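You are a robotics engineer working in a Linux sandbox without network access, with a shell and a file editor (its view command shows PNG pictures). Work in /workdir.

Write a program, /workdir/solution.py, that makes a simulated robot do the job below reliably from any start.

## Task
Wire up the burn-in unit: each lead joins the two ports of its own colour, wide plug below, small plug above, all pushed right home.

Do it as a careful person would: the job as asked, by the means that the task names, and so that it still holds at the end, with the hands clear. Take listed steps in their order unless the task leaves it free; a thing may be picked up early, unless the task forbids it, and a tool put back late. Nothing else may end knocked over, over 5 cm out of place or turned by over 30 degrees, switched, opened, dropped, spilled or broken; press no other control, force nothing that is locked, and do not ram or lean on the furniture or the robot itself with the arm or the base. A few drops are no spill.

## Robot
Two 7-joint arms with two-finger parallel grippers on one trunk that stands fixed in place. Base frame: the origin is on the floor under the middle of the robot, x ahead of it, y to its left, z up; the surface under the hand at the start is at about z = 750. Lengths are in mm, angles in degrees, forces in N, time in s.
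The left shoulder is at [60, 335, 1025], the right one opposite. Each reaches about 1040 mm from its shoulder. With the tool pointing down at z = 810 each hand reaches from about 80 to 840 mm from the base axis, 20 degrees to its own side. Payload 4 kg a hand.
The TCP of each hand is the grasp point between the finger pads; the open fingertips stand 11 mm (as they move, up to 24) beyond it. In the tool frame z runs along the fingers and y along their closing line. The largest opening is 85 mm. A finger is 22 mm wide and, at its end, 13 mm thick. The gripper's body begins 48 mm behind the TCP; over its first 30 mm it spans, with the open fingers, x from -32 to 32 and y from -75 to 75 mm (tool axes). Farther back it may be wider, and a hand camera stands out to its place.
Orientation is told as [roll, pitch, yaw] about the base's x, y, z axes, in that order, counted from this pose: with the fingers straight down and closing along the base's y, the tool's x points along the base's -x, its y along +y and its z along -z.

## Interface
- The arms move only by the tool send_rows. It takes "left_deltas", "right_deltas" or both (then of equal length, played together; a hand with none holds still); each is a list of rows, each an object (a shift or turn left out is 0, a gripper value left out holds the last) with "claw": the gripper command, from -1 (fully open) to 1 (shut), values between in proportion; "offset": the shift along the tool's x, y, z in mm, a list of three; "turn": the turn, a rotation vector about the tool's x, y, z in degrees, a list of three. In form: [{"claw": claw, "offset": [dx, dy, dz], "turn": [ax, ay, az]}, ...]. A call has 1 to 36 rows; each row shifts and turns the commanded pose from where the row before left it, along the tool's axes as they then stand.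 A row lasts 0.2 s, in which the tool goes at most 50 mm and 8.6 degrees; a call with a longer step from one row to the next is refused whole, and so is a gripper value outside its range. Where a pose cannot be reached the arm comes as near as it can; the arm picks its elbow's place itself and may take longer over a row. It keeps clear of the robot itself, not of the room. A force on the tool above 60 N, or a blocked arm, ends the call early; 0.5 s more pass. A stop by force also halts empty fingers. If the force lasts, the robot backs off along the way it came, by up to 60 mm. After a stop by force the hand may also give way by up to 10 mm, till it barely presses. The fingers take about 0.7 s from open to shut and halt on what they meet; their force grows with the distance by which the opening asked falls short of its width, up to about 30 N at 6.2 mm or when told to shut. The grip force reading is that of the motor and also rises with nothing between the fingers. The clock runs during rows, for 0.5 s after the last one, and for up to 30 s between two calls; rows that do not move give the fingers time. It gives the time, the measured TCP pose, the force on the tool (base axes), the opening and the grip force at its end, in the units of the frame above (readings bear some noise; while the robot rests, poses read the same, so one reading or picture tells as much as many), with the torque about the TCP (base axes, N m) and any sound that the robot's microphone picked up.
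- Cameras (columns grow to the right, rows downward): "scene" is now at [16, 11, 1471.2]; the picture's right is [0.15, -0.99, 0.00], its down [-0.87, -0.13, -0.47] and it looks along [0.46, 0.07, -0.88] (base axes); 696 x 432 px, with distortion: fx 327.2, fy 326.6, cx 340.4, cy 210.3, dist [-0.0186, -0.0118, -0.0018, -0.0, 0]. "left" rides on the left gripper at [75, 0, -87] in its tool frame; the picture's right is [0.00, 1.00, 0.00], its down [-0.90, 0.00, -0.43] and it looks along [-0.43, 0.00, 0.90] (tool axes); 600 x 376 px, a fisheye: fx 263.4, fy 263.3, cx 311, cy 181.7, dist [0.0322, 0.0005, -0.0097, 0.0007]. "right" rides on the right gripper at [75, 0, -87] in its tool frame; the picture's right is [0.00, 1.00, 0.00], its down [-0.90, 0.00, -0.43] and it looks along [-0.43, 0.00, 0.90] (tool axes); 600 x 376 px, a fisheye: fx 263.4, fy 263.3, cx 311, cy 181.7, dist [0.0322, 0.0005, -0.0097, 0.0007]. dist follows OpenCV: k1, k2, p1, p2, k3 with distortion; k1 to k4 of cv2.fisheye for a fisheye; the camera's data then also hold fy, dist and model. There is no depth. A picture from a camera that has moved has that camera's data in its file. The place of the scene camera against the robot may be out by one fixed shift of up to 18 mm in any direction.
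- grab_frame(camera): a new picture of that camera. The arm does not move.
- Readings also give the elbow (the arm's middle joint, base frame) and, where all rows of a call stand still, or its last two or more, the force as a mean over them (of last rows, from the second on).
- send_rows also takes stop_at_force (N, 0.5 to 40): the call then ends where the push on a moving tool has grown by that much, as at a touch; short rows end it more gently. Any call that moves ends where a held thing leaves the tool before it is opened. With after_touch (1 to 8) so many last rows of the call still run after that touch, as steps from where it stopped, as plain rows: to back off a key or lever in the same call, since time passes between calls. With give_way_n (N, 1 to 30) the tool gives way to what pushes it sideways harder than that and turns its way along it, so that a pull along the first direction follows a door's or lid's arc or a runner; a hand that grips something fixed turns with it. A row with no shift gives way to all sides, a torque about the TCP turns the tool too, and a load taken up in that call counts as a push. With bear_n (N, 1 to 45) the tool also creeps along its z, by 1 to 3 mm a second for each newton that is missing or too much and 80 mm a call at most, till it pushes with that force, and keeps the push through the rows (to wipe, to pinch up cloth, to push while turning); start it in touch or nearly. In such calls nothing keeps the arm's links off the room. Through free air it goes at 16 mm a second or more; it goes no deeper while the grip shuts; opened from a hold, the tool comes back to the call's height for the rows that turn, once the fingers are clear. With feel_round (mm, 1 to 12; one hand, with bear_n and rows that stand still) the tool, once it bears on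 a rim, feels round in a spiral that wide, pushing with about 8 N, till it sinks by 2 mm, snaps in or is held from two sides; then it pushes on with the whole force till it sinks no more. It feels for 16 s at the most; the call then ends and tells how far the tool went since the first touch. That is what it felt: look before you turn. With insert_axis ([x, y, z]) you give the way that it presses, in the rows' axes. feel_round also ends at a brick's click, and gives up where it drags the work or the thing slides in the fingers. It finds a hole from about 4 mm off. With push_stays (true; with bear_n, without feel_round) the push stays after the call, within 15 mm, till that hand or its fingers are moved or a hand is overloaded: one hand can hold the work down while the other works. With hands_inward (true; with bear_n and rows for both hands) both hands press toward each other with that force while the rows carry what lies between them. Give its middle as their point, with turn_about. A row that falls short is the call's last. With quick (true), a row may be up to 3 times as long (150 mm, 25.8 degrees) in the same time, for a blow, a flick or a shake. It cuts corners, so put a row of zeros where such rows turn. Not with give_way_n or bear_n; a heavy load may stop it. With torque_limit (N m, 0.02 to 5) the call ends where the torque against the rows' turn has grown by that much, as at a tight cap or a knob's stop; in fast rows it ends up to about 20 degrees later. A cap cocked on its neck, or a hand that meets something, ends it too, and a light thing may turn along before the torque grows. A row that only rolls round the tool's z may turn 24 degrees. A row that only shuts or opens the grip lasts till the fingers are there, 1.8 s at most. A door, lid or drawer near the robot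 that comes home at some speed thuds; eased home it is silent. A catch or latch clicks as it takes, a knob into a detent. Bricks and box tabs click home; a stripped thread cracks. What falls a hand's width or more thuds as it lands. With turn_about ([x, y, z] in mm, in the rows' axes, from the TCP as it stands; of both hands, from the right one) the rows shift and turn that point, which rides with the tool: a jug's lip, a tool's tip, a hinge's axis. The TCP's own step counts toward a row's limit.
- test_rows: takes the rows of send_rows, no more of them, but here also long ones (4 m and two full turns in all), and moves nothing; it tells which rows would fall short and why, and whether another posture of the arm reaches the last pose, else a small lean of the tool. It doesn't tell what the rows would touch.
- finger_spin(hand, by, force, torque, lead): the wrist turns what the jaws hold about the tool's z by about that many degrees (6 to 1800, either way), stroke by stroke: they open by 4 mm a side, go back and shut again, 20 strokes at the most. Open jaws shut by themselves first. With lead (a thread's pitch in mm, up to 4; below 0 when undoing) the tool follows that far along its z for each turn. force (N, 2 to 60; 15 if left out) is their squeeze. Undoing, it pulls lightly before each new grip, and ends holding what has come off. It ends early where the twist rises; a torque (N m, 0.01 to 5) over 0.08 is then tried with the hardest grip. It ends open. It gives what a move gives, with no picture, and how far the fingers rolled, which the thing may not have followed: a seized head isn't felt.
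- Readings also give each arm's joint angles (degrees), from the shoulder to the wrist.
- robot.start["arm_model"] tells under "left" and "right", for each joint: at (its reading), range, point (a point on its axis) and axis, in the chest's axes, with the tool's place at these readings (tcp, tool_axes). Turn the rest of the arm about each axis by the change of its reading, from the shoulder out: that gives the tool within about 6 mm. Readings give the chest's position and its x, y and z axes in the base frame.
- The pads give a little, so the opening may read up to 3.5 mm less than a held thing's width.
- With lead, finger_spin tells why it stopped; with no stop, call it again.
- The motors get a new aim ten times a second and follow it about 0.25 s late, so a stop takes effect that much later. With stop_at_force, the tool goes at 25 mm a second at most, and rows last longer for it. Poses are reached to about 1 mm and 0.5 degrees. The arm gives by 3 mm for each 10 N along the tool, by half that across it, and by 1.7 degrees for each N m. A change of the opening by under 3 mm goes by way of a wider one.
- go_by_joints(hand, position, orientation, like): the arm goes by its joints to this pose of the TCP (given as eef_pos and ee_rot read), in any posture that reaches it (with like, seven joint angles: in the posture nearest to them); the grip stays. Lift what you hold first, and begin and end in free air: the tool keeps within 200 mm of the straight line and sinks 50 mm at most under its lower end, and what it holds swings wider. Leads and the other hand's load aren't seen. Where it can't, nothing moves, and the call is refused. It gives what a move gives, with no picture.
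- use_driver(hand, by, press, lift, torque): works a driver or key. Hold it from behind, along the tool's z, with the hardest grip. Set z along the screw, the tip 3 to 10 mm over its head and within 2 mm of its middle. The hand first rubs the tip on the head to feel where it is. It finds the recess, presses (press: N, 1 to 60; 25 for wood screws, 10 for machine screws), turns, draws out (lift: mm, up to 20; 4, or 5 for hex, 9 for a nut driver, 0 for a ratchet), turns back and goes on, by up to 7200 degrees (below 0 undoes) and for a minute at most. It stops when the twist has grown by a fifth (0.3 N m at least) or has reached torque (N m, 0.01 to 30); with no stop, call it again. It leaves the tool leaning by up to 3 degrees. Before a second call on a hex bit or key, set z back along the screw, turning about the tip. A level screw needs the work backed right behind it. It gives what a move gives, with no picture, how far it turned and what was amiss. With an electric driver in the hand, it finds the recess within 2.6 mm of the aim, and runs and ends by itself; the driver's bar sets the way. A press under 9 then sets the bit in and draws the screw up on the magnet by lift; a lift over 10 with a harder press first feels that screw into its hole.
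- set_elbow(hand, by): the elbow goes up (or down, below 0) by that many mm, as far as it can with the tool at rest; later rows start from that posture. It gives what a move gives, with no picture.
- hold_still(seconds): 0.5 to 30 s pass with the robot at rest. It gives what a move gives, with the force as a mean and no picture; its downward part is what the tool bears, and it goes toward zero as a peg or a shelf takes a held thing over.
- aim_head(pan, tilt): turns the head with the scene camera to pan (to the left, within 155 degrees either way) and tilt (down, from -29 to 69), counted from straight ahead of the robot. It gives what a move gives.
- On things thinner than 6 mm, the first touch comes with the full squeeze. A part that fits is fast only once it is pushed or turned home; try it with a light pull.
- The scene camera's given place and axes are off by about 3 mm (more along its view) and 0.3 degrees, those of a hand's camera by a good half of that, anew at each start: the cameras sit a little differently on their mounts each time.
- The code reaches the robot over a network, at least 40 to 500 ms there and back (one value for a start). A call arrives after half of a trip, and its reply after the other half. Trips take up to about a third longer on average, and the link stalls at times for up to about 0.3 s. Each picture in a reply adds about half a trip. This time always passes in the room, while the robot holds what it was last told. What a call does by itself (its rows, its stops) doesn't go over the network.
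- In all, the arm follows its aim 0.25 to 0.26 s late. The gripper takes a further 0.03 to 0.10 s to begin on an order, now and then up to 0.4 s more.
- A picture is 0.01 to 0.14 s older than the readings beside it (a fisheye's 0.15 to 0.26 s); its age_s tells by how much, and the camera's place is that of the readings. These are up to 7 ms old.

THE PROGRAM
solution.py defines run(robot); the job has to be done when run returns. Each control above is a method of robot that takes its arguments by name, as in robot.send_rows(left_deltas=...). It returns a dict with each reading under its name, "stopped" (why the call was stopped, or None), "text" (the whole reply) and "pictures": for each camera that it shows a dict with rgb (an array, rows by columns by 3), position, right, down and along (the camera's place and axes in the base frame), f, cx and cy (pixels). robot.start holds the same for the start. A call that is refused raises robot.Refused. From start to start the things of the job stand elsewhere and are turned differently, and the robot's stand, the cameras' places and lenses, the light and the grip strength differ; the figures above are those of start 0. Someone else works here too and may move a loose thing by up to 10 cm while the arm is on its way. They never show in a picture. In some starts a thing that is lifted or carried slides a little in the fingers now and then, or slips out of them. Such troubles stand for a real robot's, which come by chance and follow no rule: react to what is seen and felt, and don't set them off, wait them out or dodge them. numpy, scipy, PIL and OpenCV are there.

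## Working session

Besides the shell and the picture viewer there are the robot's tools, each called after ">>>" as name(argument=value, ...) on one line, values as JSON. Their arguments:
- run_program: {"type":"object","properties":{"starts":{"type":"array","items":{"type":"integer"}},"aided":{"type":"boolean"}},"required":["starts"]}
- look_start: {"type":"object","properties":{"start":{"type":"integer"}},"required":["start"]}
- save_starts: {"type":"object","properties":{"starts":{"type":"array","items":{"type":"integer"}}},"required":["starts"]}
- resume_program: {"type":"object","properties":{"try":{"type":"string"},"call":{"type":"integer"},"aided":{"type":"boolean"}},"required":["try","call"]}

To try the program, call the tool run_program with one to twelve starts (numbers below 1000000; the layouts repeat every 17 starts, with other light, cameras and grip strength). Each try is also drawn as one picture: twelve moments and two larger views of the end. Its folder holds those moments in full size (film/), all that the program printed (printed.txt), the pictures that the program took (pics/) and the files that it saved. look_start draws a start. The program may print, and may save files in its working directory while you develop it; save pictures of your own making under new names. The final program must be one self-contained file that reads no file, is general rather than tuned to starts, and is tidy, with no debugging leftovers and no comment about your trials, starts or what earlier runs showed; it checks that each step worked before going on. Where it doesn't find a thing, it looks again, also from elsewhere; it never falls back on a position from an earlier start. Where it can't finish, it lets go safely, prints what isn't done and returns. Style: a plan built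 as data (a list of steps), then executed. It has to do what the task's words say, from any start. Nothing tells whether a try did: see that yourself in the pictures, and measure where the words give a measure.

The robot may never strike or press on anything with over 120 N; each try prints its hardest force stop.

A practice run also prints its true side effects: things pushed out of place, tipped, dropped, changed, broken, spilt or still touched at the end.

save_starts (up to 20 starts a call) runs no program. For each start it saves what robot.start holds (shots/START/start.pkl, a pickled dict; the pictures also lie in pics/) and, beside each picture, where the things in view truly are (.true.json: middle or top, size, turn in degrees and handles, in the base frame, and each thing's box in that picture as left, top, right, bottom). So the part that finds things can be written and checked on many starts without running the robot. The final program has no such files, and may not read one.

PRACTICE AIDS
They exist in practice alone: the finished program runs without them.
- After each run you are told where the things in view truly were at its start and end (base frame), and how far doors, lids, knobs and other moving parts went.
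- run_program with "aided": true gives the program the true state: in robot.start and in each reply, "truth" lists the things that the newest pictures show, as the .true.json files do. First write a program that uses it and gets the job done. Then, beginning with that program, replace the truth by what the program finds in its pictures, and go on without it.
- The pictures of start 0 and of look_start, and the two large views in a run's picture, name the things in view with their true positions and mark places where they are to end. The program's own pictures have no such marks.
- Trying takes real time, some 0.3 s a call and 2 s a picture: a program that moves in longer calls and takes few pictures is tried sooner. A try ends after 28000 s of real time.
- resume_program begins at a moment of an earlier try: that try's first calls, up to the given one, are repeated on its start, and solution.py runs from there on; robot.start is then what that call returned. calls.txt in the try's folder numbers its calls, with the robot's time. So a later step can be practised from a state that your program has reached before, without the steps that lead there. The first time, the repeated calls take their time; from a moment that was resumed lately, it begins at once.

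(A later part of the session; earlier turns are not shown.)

>>> run_program(starts=[2126,2127,2129,2131,2133,2136,2140,2141,2139,2128,2137,2130], aided=false)

```text
start 2126: the program ran to its end; ended at 1890 s after 914 calls; force stops 0; side effects: none; picture: runs/040_start2126/film.png
truly, at the start (base frame, mm): red test lead middle [343.0, 346.0, 752.0]; red wide plug middle [456.0, 354.0, 754.0], turned -96.0 degrees; red small plug middle [452.0, 314.0, 753.0], turned -96.0 degrees; black test lead middle [348.0, 247.0, 752.0]; black wide plug middle [461.0, 236.0, 754.0], turned -106.0 degrees; black small plug middle [450.0, 197.0, 753.0], turned -106.0 degrees; white test lead middle [336.0, 134.0, 752.0]; white wide plug middle [450.0, 131.0, 754.0], turned -101.0 degrees; white small plug middle [442.0, 92.0, 753.0], turned -101.0 degrees; orange test lead middle [334.0, 36.0, 752.0]; orange wide plug middle [447.0, 52.0, 754.0], turned -92.0 degrees; orange small plug middle [445.0, 12.0, 753.0], turned -92.0 degrees; yellow test lead middle [327.0, -56.0, 753.0]; yellow wide plug middle [437.0, -40.0, 754.0], turned -89.0 degrees; yellow small plug middle [439.0, -76.0, 753.0], turned -94.0 degrees; purple test lead middle [346.0, -109.0, 753.0]
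truly, at the end (base frame, mm): red test lead middle [463.0, 224.0, 791.0]; red wide plug middle [532.0, 165.0, 782.0], turned 90.0 degrees; red small plug middle [588.0, 235.0, 842.0], turned -90.0 degrees; black test lead middle [465.0, 30.0, 784.0]; black wide plug middle [532.0, 95.0, 782.0], turned -90.0 degrees; black small plug middle [588.0, 25.0, 842.0], turned -90.0 degrees; white test lead middle [465.0, 145.0, 784.0]; white wide plug middle [532.0, 235.0, 782.0], turned -90.0 degrees; white small plug middle [588.0, 95.0, 842.0], turned -90.0 degrees; orange test lead middle [486.0, -108.0, 792.0]; orange wide plug middle [532.0, -45.0, 782.0], turned -90.0 degrees; orange small plug middle [588.0, -185.0, 842.0], turned -90.0 degrees; yellow test lead middle [484.0, 112.0, 784.0]; yellow wide plug middle [533.0, 25.0, 782.0], turned -90.0 degrees; yellow small plug middle [588.0, 165.0, 842.0], turned -90.0 degrees; purple test lead middle [496.0, -201.0, 785.0]
All leads are plugged in.

start 2127: the program ran to its end; ended at 2297 s after 1181 calls; force stops 0; side effects: none; picture: runs/040_start2127/film.png
truly, at the start (base frame, mm): red test lead middle [370.0, 194.0, 752.0]; red wide plug middle [458.0, 262.0, 754.0], turned -63.0 degrees; red small plug middle [479.0, 227.0, 753.0], turned -63.0 degrees; black test lead middle [350.0, 164.0, 753.0]; black wide plug middle [463.0, 182.0, 754.0], turned -89.0 degrees; black small plug middle [462.0, 142.0, 753.0], turned -91.0 degrees; white test lead middle [380.0, 95.0, 752.0]; white wide plug middle [489.0, 85.0, 754.0], turned -108.0 degrees; white small plug middle [486.0, 44.0, 753.0], turned -109.0 degrees; orange test lead middle [341.0, -15.0, 752.0]; orange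 wide plug middle [453.0, -2.0, 754.0], turned -94.0 degrees; orange small plug middle [451.0, -42.0, 753.0], turned -94.0 degrees; yellow test lead middle [335.0, -91.0, 752.0]; yellow wide plug middle [448.0, -79.0, 754.0], turned -94.0 degrees; yellow small plug middle [445.0, -119.0, 753.0], turned -94.0 degrees; purple test lead middle [377.0, -215.0, 752.0]
truly, at the end (base frame, mm): red test lead middle [474.0, 184.0, 793.0]; red wide plug middle [532.0, 115.0, 782.0], turned -90.0 degrees; red small plug middle [588.0, 185.0, 842.0], turned -90.0 degrees; black test lead middle [465.0, -20.0, 785.0]; black wide plug middle [532.0, 45.0, 782.0], turned -90.0 degrees; black small plug middle [588.0, -25.0, 842.0], turned -90.0 degrees; white test lead middle [465.0, 94.0, 784.0]; white wide plug middle [532.0, 185.0, 782.0], turned -90.0 degrees; white small plug middle [588.0, 45.0, 842.0], turned -90.0 degrees; orange test lead middle [466.0, -189.0, 784.0]; orange wide plug middle [533.0, -95.0, 782.0], turned -90.0 degrees; orange small plug middle [588.0, -235.0, 842.0], turned -90.0 degrees; yellow test lead middle [483.0, 67.0, 784.0]; yellow wide plug middle [532.0, -25.0, 782.0], turned -90.0 degrees; yellow small plug middle [588.0, 115.0, 842.0], turned -90.0 degrees; purple test lead middle [477.0, -248.0, 793.0]
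All leads are plugged in.

start 2129: the program ran to its end; ended at 2175 s after 1051 calls; force stops 0; side effects: none; picture: runs/040_start2129/film.png
truly, at the start (base frame, mm): red test lead middle [455.0, 218.0, 752.0]; red wide plug middle [559.0, 263.0, 754.0], turned -77.0 degrees; red small plug middle [568.0, 224.0, 753.0], turned -77.0 degrees; black test lead middle [401.0, 92.0, 752.0]; black wide plug middle [497.0, 153.0, 754.0], turned -68.0 degrees; black small plug middle [512.0, 116.0, 753.0], turned -68.0 degrees; white test lead middle [479.0, 112.0, 755.0]; white wide plug middle [590.0, 99.0, 754.0], turned -107.0 degrees; white small plug middle [579.0, 61.0, 753.0], turned -107.0 degrees; orange test lead middle [436.0, -56.0, 753.0]; orange wide plug middle [535.0, 5.0, 754.0], turned -66.0 degrees; orange small plug middle [543.0, -31.0, 753.0], turned -69.0 degrees; yellow test lead middle [464.0, -111.0, 753.0]; yellow wide plug middle [575.0, -96.0, 754.0], turned -89.0 degrees; yellow small plug middle [575.0, -136.0, 753.0], turned -92.0 degrees; purple test lead middle [431.0, -221.0, 752.0]
truly, at the end (base frame, mm): red test lead middle [576.0, 186.0, 791.0]; red wide plug middle [632.0, 115.0, 782.0], turned -90.0 degrees; red small plug middle [688.0, 185.0, 842.0], turned -90.0 degrees; black test lead middle [565.0, -19.0, 785.0]; black wide plug middle [633.0, 45.0, 782.0], turned -90.0 degrees; black small plug middle [688.0, -25.0, 842.0], turned -90.0 degrees; white test lead middle [564.0, 96.0, 784.0]; white wide plug middle [632.0, 185.0, 782.0], turned -90.0 degrees; white small plug middle [688.0, 45.0, 842.0], turned -90.0 degrees; orange test lead middle [566.0, -189.0, 784.0]; orange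 wide plug middle [633.0, -95.0, 782.0], turned -90.0 degrees; orange small plug middle [688.0, -235.0, 842.0], turned -90.0 degrees; yellow test lead middle [586.0, 65.0, 782.0]; yellow wide plug middle [633.0, -25.0, 782.0], turned -90.0 degrees; yellow small plug middle [688.0, 115.0, 842.0], turned -90.0 degrees; purple test lead middle [596.0, -253.0, 786.0]
All leads are plugged in.

start 2131: the program ran to its end; ended at 2499 s after 1114 calls; force stops 0; side effects: none; picture: runs/040_start2131/film.png
truly, at the start (base frame, mm): red test lead middle [323.0, 361.0, 752.0]; red wide plug middle [434.0, 342.0, 754.0], turned -110.0 degrees; red small plug middle [421.0, 304.0, 753.0], turned -110.0 degrees; black test lead middle [356.0, 277.0, 752.0]; black wide plug middle [472.0, 286.0, 754.0], turned -116.0 degrees; black small plug middle [454.0, 250.0, 753.0], turned -116.0 degrees; white test lead middle [346.0, 157.0, 752.0]; white wide plug middle [451.0, 201.0, 754.0], turned -77.0 degrees; white small plug middle [460.0, 163.0, 753.0], turned -77.0 degrees; orange test lead middle [375.0, 70.0, 752.0]; orange wide plug middle [481.0, 111.0, 754.0], turned -79.0 degrees; orange small plug middle [489.0, 71.0, 753.0], turned -79.0 degrees; yellow test lead middle [382.0, -9.0, 752.0]; yellow wide plug middle [488.0, 14.0, 754.0], turned -77.0 degrees; yellow small plug middle [497.0, -25.0, 753.0], turned -77.0 degrees; purple test lead middle [305.0, -42.0, 753.0]
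truly, at the end (base frame, mm): red test lead middle [475.0, 281.0, 788.0]; red wide plug middle [533.0, 215.0, 782.0], turned -90.0 degrees; red small plug middle [588.0, 285.0, 842.0], turned -90.0 degrees; black test lead middle [475.0, 86.0, 784.0]; black wide plug middle [532.0, 145.0, 782.0], turned 90.0 degrees; black small plug middle [588.0, 75.0, 842.0], turned -90.0 degrees; white test lead middle [465.0, 194.0, 784.0]; white wide plug middle [533.0, 285.0, 782.0], turned -90.0 degrees; white small plug middle [588.0, 145.0, 842.0], turned -90.0 degrees; orange test lead middle [466.0, -86.0, 784.0]; orange wide plug middle [533.0, 5.0, 782.0], turned -90.0 degrees; orange small plug middle [588.0, -135.0, 842.0], turned -90.0 degrees; yellow test lead middle [503.0, 155.0, 783.0]; yellow wide plug middle [533.0, 75.0, 782.0], turned -90.0 degrees; yellow small plug middle [588.0, 215.0, 842.0], turned -90.0 degrees; purple test lead middle [472.0, -166.0, 790.0]
All leads are plugged in.

start 2133: the program ran to its end; ended at 2231 s after 1165 calls; force stops 0; side effects: none; picture: runs/040_start2133/film.png
truly, at the start (base frame, mm): red test lead middle [325.0, 275.0, 753.0]; red wide plug middle [426.0, 334.0, 754.0], turned -66.0 degrees; red small plug middle [431.0, 295.0, 753.0], turned -68.0 degrees; black test lead middle [294.0, 235.0, 753.0]; black wide plug middle [406.0, 236.0, 754.0], turned -96.0 degrees; black small plug middle [403.0, 198.0, 753.0], turned -99.0 degrees; white test lead middle [296.0, 57.0, 753.0]; white wide plug middle [382.0, 127.0, 754.0], turned -61.0 degrees; white small plug middle [404.0, 97.0, 753.0], turned -63.0 degrees; orange test lead middle [320.0, 19.0, 752.0]; orange wide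 plug middle [427.0, 49.0, 754.0], turned -80.0 degrees; orange small plug middle [434.0, 11.0, 753.0], turned -84.0 degrees; yellow test lead middle [307.0, -83.0, 752.0]; yellow wide plug middle [402.0, -34.0, 754.0], turned -60.0 degrees; yellow small plug middle [422.0, -68.0, 753.0], turned -60.0 degrees; purple test lead middle [265.0, -136.0, 752.0]
truly, at the end (base frame, mm): red test lead middle [416.0, 227.0, 804.0]; red wide plug middle [482.0, 165.0, 782.0], turned -90.0 degrees; red small plug middle [538.0, 235.0, 842.0], turned -90.0 degrees; black test lead middle [416.0, 29.0, 785.0]; black wide plug middle [482.0, 95.0, 782.0], turned -90.0 degrees; black small plug middle [538.0, 25.0, 842.0], turned -90.0 degrees; white test lead middle [416.0, 144.0, 793.0]; white wide plug middle [482.0, 235.0, 782.0], turned 90.0 degrees; white small plug middle [538.0, 95.0, 842.0], turned -90.0 degrees; orange test lead middle [430.0, -118.0, 796.0]; orange wide plug middle [483.0, -45.0, 782.0], turned -90.0 degrees; orange small plug middle [538.0, -184.0, 842.0], turned -90.0 degrees; yellow test lead middle [434.0, 111.0, 783.0]; yellow wide plug middle [483.0, 25.0, 782.0], turned -90.0 degrees; yellow small plug middle [538.0, 165.0, 842.0], turned -90.0 degrees; purple test lead middle [422.0, -210.0, 793.0]
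All leads are plugged in.

start 2136: the program ran to its end; ended at 2124 s after 1068 calls; force stops 0; side effects: none; picture: runs/040_start2136/film.png
truly, at the start (base frame, mm): red test lead middle [318.0, 389.0, 752.0]; red wide plug middle [429.0, 409.0, 754.0], turned -90.0 degrees; red small plug middle [429.0, 369.0, 753.0], turned -90.0 degrees; black test lead middle [273.0, 247.0, 754.0]; black wide plug middle [363.0, 316.0, 754.0], turned -63.0 degrees; black small plug middle [382.0, 280.0, 754.0], turned -63.0 degrees; white test lead middle [336.0, 281.0, 752.0]; white wide plug middle [449.0, 294.0, 754.0], turned -92.0 degrees; white small plug middle [446.0, 254.0, 753.0], turned -93.0 degrees; orange test lead middle [304.0, 191.0, 752.0]; orange wide plug middle [415.0, 164.0, 754.0], turned -111.0 degrees; orange small plug middle [397.0, 128.0, 753.0], turned -116.0 degrees; yellow test lead middle [282.0, 79.0, 752.0]; yellow wide plug middle [395.0, 77.0, 754.0], turned -101.0 degrees; yellow small plug middle [388.0, 38.0, 753.0], turned -101.0 degrees; purple test lead middle [303.0, -83.0, 752.0]
truly, at the end (base frame, mm): red test lead middle [425.0, 335.0, 792.0]; red wide plug middle [482.0, 265.0, 782.0], turned -90.0 degrees; red small plug middle [538.0, 335.0, 842.0], turned -90.0 degrees; black test lead middle [416.0, 131.0, 783.0]; black wide plug middle [482.0, 195.0, 782.0], turned -90.0 degrees; black small plug middle [538.0, 125.0, 842.0], turned -90.0 degrees; white test lead middle [414.0, 245.0, 784.0]; white wide plug middle [482.0, 335.0, 782.0], turned -90.0 degrees; white small plug middle [538.0, 195.0, 842.0], turned -90.0 degrees; orange test lead middle [444.0, -29.0, 787.0]; orange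 wide plug middle [482.0, 55.0, 782.0], turned -90.0 degrees; orange small plug middle [538.0, -85.0, 842.0], turned -90.0 degrees; yellow test lead middle [439.0, 211.0, 786.0]; yellow wide plug middle [482.0, 125.0, 782.0], turned -90.0 degrees; yellow small plug middle [538.0, 265.0, 842.0], turned -90.0 degrees; purple test lead middle [421.0, -103.0, 793.0]
All leads are plugged in.

start 2140: the program ran to its end; ended at 2395 s after 1154 calls; force stops 0; side effects: none; picture: runs/040_start2140/film.png
truly, at the start (base frame, mm): red test lead middle [374.0, 323.0, 752.0]; red wide plug middle [484.0, 348.0, 754.0], turned -87.0 degrees; red small plug middle [487.0, 308.0, 753.0], turned -87.0 degrees; black test lead middle [369.0, 243.0, 752.0]; black wide plug middle [478.0, 213.0, 754.0], turned -116.0 degrees; black small plug middle [461.0, 177.0, 753.0], turned -116.0 degrees; white test lead middle [352.0, 106.0, 752.0]; white wide plug middle [463.0, 129.0, 754.0], turned -89.0 degrees; white small plug middle [464.0, 89.0, 753.0], turned -89.0 degrees; orange test lead middle [321.0, -27.0, 752.0]; orange wide plug middle [432.0, -9.0, 754.0], turned -91.0 degrees; orange small plug middle [432.0, -49.0, 753.0], turned -91.0 degrees; yellow test lead middle [386.0, -94.0, 752.0]; yellow wide plug middle [489.0, -47.0, 754.0], turned -75.0 degrees; yellow small plug middle [499.0, -85.0, 753.0], turned -75.0 degrees; purple test lead middle [352.0, -156.0, 752.0]
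truly, at the end (base frame, mm): red test lead middle [480.0, 237.0, 788.0]; red wide plug middle [532.0, 165.0, 782.0], turned -90.0 degrees; red small plug middle [588.0, 235.0, 842.0], turned -90.0 degrees; black test lead middle [465.0, 31.0, 784.0]; black wide plug middle [532.0, 95.0, 782.0], turned -90.0 degrees; black small plug middle [588.0, 25.0, 842.0], turned -90.0 degrees; white test lead middle [465.0, 144.0, 784.0]; white wide plug middle [532.0, 235.0, 782.0], turned -90.0 degrees; white small plug middle [588.0, 95.0, 842.0], turned -90.0 degrees; orange test lead middle [477.0, -138.0, 788.0]; orange wide plug middle [532.0, -45.0, 782.0], turned 90.0 degrees; orange small plug middle [588.0, -185.0, 841.0], turned 90.0 degrees; yellow test lead middle [493.0, 121.0, 782.0]; yellow wide plug middle [532.0, 25.0, 782.0], turned -90.0 degrees; yellow small plug middle [588.0, 165.0, 842.0], turned 90.0 degrees; purple test lead middle [536.0, -208.0, 811.0]
All leads are plugged in.

start 2141: the program ran to its end; ended at 2434 s after 1233 calls; force stops 0; side effects: none; picture: runs/040_start2141/film.png
truly, at the start (base frame, mm): red test lead middle [405.0, 295.0, 752.0]; red wide plug middle [518.0, 284.0, 754.0], turned -105.0 degrees; red small plug middle [507.0, 246.0, 753.0], turned -105.0 degrees; black test lead middle [367.0, 192.0, 752.0]; black wide plug middle [480.0, 181.0, 754.0], turned -106.0 degrees; black small plug middle [470.0, 142.0, 753.0], turned -106.0 degrees; white test lead middle [383.0, 117.0, 752.0]; white wide plug middle [495.0, 100.0, 754.0], turned -109.0 degrees; white small plug middle [482.0, 62.0, 753.0], turned -109.0 degrees; orange test lead middle [385.0, 14.0, 752.0]; orange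 wide plug middle [496.0, -10.0, 754.0], turned -112.0 degrees; orange small plug middle [481.0, -47.0, 753.0], turned -112.0 degrees; yellow test lead middle [378.0, -121.0, 752.0]; yellow wide plug middle [479.0, -97.0, 754.0], turned -70.0 degrees; yellow small plug middle [493.0, -134.0, 753.0], turned -70.0 degrees; purple test lead middle [321.0, -160.0, 752.0]
truly, at the end (base frame, mm): red test lead middle [475.0, 185.0, 790.0]; red wide plug middle [533.0, 115.0, 782.0], turned -90.0 degrees; red small plug middle [588.0, 185.0, 841.0], turned -90.0 degrees; black test lead middle [465.0, -20.0, 784.0]; black wide plug middle [532.0, 45.0, 782.0], turned -90.0 degrees; black small plug middle [588.0, -25.0, 842.0], turned -90.0 degrees; white test lead middle [469.0, 99.0, 781.0]; white wide plug middle [533.0, 185.0, 782.0], turned -90.0 degrees; white small plug middle [588.0, 45.0, 842.0], turned -90.0 degrees; orange test lead middle [472.0, -187.0, 780.0]; orange wide plug middle [533.0, -95.0, 782.0], turned -90.0 degrees; orange small plug middle [588.0, -235.0, 842.0], turned -90.0 degrees; yellow test lead middle [487.0, 56.0, 786.0]; yellow wide plug middle [533.0, -25.0, 782.0], turned -90.0 degrees; yellow small plug middle [588.0, 115.0, 842.0], turned -90.0 degrees; purple test lead middle [472.0, -257.0, 795.0]
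All leads are plugged in.

start 2139: the program ran to its end; ended at 2710 s after 1367 calls; force stops 0; side effects: none; picture: runs/040_start2139/film.png
truly, at the start (base frame, mm): red test lead middle [278.0, 171.0, 752.0]; red wide plug middle [387.0, 201.0, 754.0], turned -85.0 degrees; red small plug middle [391.0, 161.0, 753.0], turned -85.0 degrees; black test lead middle [202.0, -11.0, 750.0]; black wide plug middle [312.0, 18.0, 754.0], turned -85.0 degrees; black small plug middle [315.0, -22.0, 753.0], turned -85.0 degrees; white test lead middle [336.0, 34.0, 753.0]; white wide plug middle [449.0, 36.0, 754.0], turned -101.0 degrees; white small plug middle [441.0, -4.0, 753.0], turned -101.0 degrees; orange test lead middle [319.0, -81.0, 754.0]; orange wide plug middle [426.0, -44.0, 754.0], turned -88.0 degrees; orange small plug middle [432.0, -81.0, 753.0], turned -81.0 degrees; yellow test lead middle [328.0, -111.0, 753.0]; yellow wide plug middle [437.0, -142.0, 754.0], turned -112.0 degrees; yellow small plug middle [419.0, -177.0, 753.0], turned -116.0 degrees; purple test lead middle [293.0, -280.0, 752.0]
truly, at the end (base frame, mm): red test lead middle [421.0, 132.0, 794.0]; red wide plug middle [483.0, 65.0, 782.0], turned -90.0 degrees; red small plug middle [538.0, 135.0, 842.0], turned -90.0 degrees; black test lead middle [414.0, -66.0, 784.0]; black wide plug middle [483.0, -5.0, 782.0], turned -90.0 degrees; black small plug middle [538.0, -75.0, 842.0], turned -90.0 degrees; white test lead middle [414.0, 45.0, 785.0]; white wide plug middle [483.0, 135.0, 782.0], turned -90.0 degrees; white small plug middle [538.0, -5.0, 842.0], turned -90.0 degrees; orange test lead middle [446.0, -204.0, 781.0]; orange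 wide plug middle [483.0, -145.0, 782.0], turned -90.0 degrees; orange small plug middle [538.0, -285.0, 842.0], turned -90.0 degrees; yellow test lead middle [456.0, 4.0, 785.0]; yellow wide plug middle [483.0, -75.0, 782.0], turned 90.0 degrees; yellow small plug middle [538.0, 65.0, 842.0], turned 90.0 degrees; purple test lead middle [430.0, -296.0, 792.0]
All leads are plugged in.

start 2128: the program ran to its end; ended at 2699 s after 1157 calls; force stops 0; side effects: none; picture: runs/040_start2128/film.png
truly, at the start (base frame, mm): red test lead middle [361.0, 395.0, 752.0]; red wide plug middle [472.0, 417.0, 754.0], turned -89.0 degrees; red small plug middle [473.0, 377.0, 753.0], turned -89.0 degrees; black test lead middle [425.0, 352.0, 752.0]; black wide plug middle [541.0, 354.0, 754.0], turned -122.0 degrees; black small plug middle [520.0, 320.0, 753.0], turned -122.0 degrees; white test lead middle [388.0, 237.0, 752.0]; white wide plug middle [498.0, 264.0, 754.0], turned -86.0 degrees; white small plug middle [501.0, 224.0, 753.0], turned -86.0 degrees; orange test lead middle [372.0, 123.0, 752.0]; orange wide plug middle [485.0, 132.0, 754.0], turned -96.0 degrees; orange small plug middle [481.0, 92.0, 753.0], turned -96.0 degrees; yellow test lead middle [444.0, 52.0, 752.0]; yellow wide plug middle [541.0, 111.0, 754.0], turned -70.0 degrees; yellow small plug middle [554.0, 74.0, 753.0], turned -70.0 degrees; purple test lead middle [380.0, -76.0, 752.0]
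truly, at the end (base frame, mm): red test lead middle [526.0, 335.0, 790.0]; red wide plug middle [582.0, 265.0, 782.0], turned -90.0 degrees; red small plug middle [638.0, 335.0, 842.0], turned -90.0 degrees; black test lead middle [528.0, 112.0, 783.0]; black wide plug middle [582.0, 195.0, 782.0], turned -90.0 degrees; black small plug middle [638.0, 125.0, 841.0], turned -90.0 degrees; white test lead middle [515.0, 243.0, 783.0]; white wide plug middle [583.0, 335.0, 782.0], turned -90.0 degrees; white small plug middle [638.0, 195.0, 842.0], turned -90.0 degrees; orange test lead middle [522.0, -46.0, 779.0]; orange wide plug middle [583.0, 55.0, 782.0], turned -90.0 degrees; orange small plug middle [638.0, -85.0, 842.0], turned -90.0 degrees; yellow test lead middle [536.0, 207.0, 783.0]; yellow wide plug middle [583.0, 125.0, 782.0], turned -90.0 degrees; yellow small plug middle [638.0, 265.0, 842.0], turned -90.0 degrees; purple test lead middle [551.0, -75.0, 814.0]
All leads are plugged in.

start 2137: the program ran to its end; ended at 3103 s after 1445 calls; force stops 0; side effects: none; picture: runs/040_start2137/film.png
truly, at the start (base frame, mm): red test lead middle [300.0, 234.0, 752.0]; red wide plug middle [410.0, 261.0, 754.0], turned -86.0 degrees; red small plug middle [413.0, 221.0, 753.0], turned -86.0 degrees; black test lead middle [379.0, 285.0, 753.0]; black wide plug middle [492.0, 278.0, 754.0], turned -106.0 degrees; black small plug middle [481.0, 240.0, 753.0], turned -106.0 degrees; white test lead middle [313.0, 132.0, 752.0]; white wide plug middle [415.0, 182.0, 754.0], turned -74.0 degrees; white small plug middle [426.0, 144.0, 753.0], turned -74.0 degrees; orange test lead middle [375.0, 53.0, 752.0]; orange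 wide plug middle [479.0, 98.0, 754.0], turned -77.0 degrees; orange small plug middle [488.0, 59.0, 753.0], turned -77.0 degrees; yellow test lead middle [366.0, -18.0, 752.0]; yellow wide plug middle [477.0, 3.0, 754.0], turned -89.0 degrees; yellow small plug middle [478.0, -37.0, 753.0], turned -89.0 degrees; purple test lead middle [377.0, -134.0, 752.0]
truly, at the end (base frame, mm): red test lead middle [469.0, 253.0, 780.0]; red wide plug middle [532.0, 215.0, 782.0], turned -90.0 degrees; red small plug middle [588.0, 285.0, 842.0], turned 90.0 degrees; black test lead middle [464.0, 80.0, 785.0]; black wide plug middle [533.0, 145.0, 782.0], turned -90.0 degrees; black small plug middle [588.0, 75.0, 842.0], turned -90.0 degrees; white test lead middle [466.0, 192.0, 784.0]; white wide plug middle [532.0, 285.0, 782.0], turned -90.0 degrees; white small plug middle [588.0, 145.0, 842.0], turned -90.0 degrees; orange test lead middle [466.0, -89.0, 784.0]; orange wide plug middle [532.0, 5.0, 782.0], turned -90.0 degrees; orange small plug middle [588.0, -135.0, 842.0], turned -90.0 degrees; yellow test lead middle [511.0, 168.0, 784.0]; yellow wide plug middle [532.0, 75.0, 782.0], turned -90.0 degrees; yellow small plug middle [588.0, 215.0, 842.0], turned -90.0 degrees; purple test lead middle [477.0, -148.0, 797.0]
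All leads are plugged in.

start 2130: the program ran to its end; ended at 2144 s after 1005 calls; force stops 0; side effects: none; picture: runs/040_start2130/film.png
truly, at the start (base frame, mm): red test lead middle [392.0, 367.0, 752.0]; red wide plug middle [505.0, 373.0, 754.0], turned -97.0 degrees; red small plug middle [500.0, 333.0, 753.0], turned -97.0 degrees; black test lead middle [334.0, 287.0, 752.0]; black wide plug middle [447.0, 281.0, 754.0], turned -103.0 degrees; black small plug middle [438.0, 242.0, 753.0], turned -103.0 degrees; white test lead middle [326.0, 170.0, 753.0]; white wide plug middle [423.0, 218.0, 754.0], turned 125.0 degrees; white small plug middle [436.0, 158.0, 755.0], turned 79.0 degrees; orange test lead middle [379.0, 125.0, 752.0]; orange wide plug middle [491.0, 144.0, 754.0], turned -90.0 degrees; orange small plug middle [489.0, 104.0, 753.0], turned -90.0 degrees; yellow test lead middle [367.0, -21.0, 754.0]; yellow wide plug middle [476.0, 9.0, 754.0], turned -90.0 degrees; yellow small plug middle [480.0, -34.0, 754.0], turned -83.0 degrees; purple test lead middle [397.0, -25.0, 753.0]
truly, at the end (base frame, mm): red test lead middle [474.0, 282.0, 794.0]; red wide plug middle [533.0, 215.0, 782.0], turned -90.0 degrees; red small plug middle [588.0, 285.0, 842.0], turned 90.0 degrees; black test lead middle [465.0, 81.0, 784.0]; black wide plug middle [533.0, 145.0, 782.0], turned -90.0 degrees; black small plug middle [588.0, 75.0, 842.0], turned -90.0 degrees; white test lead middle [474.0, 191.0, 790.0]; white wide plug middle [533.0, 285.0, 782.0], turned 90.0 degrees; white small plug middle [588.0, 145.0, 842.0], turned 90.0 degrees; orange test lead middle [473.0, -89.0, 778.0]; orange wide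 plug middle [532.0, 5.0, 782.0], turned -90.0 degrees; orange small plug middle [588.0, -135.0, 842.0], turned -90.0 degrees; yellow test lead middle [490.0, 161.0, 786.0]; yellow wide plug middle [533.0, 75.0, 782.0], turned -90.0 degrees; yellow small plug middle [588.0, 215.0, 842.0], turned -90.0 degrees; purple test lead middle [481.0, -143.0, 794.0]
All leads are plugged in.
```

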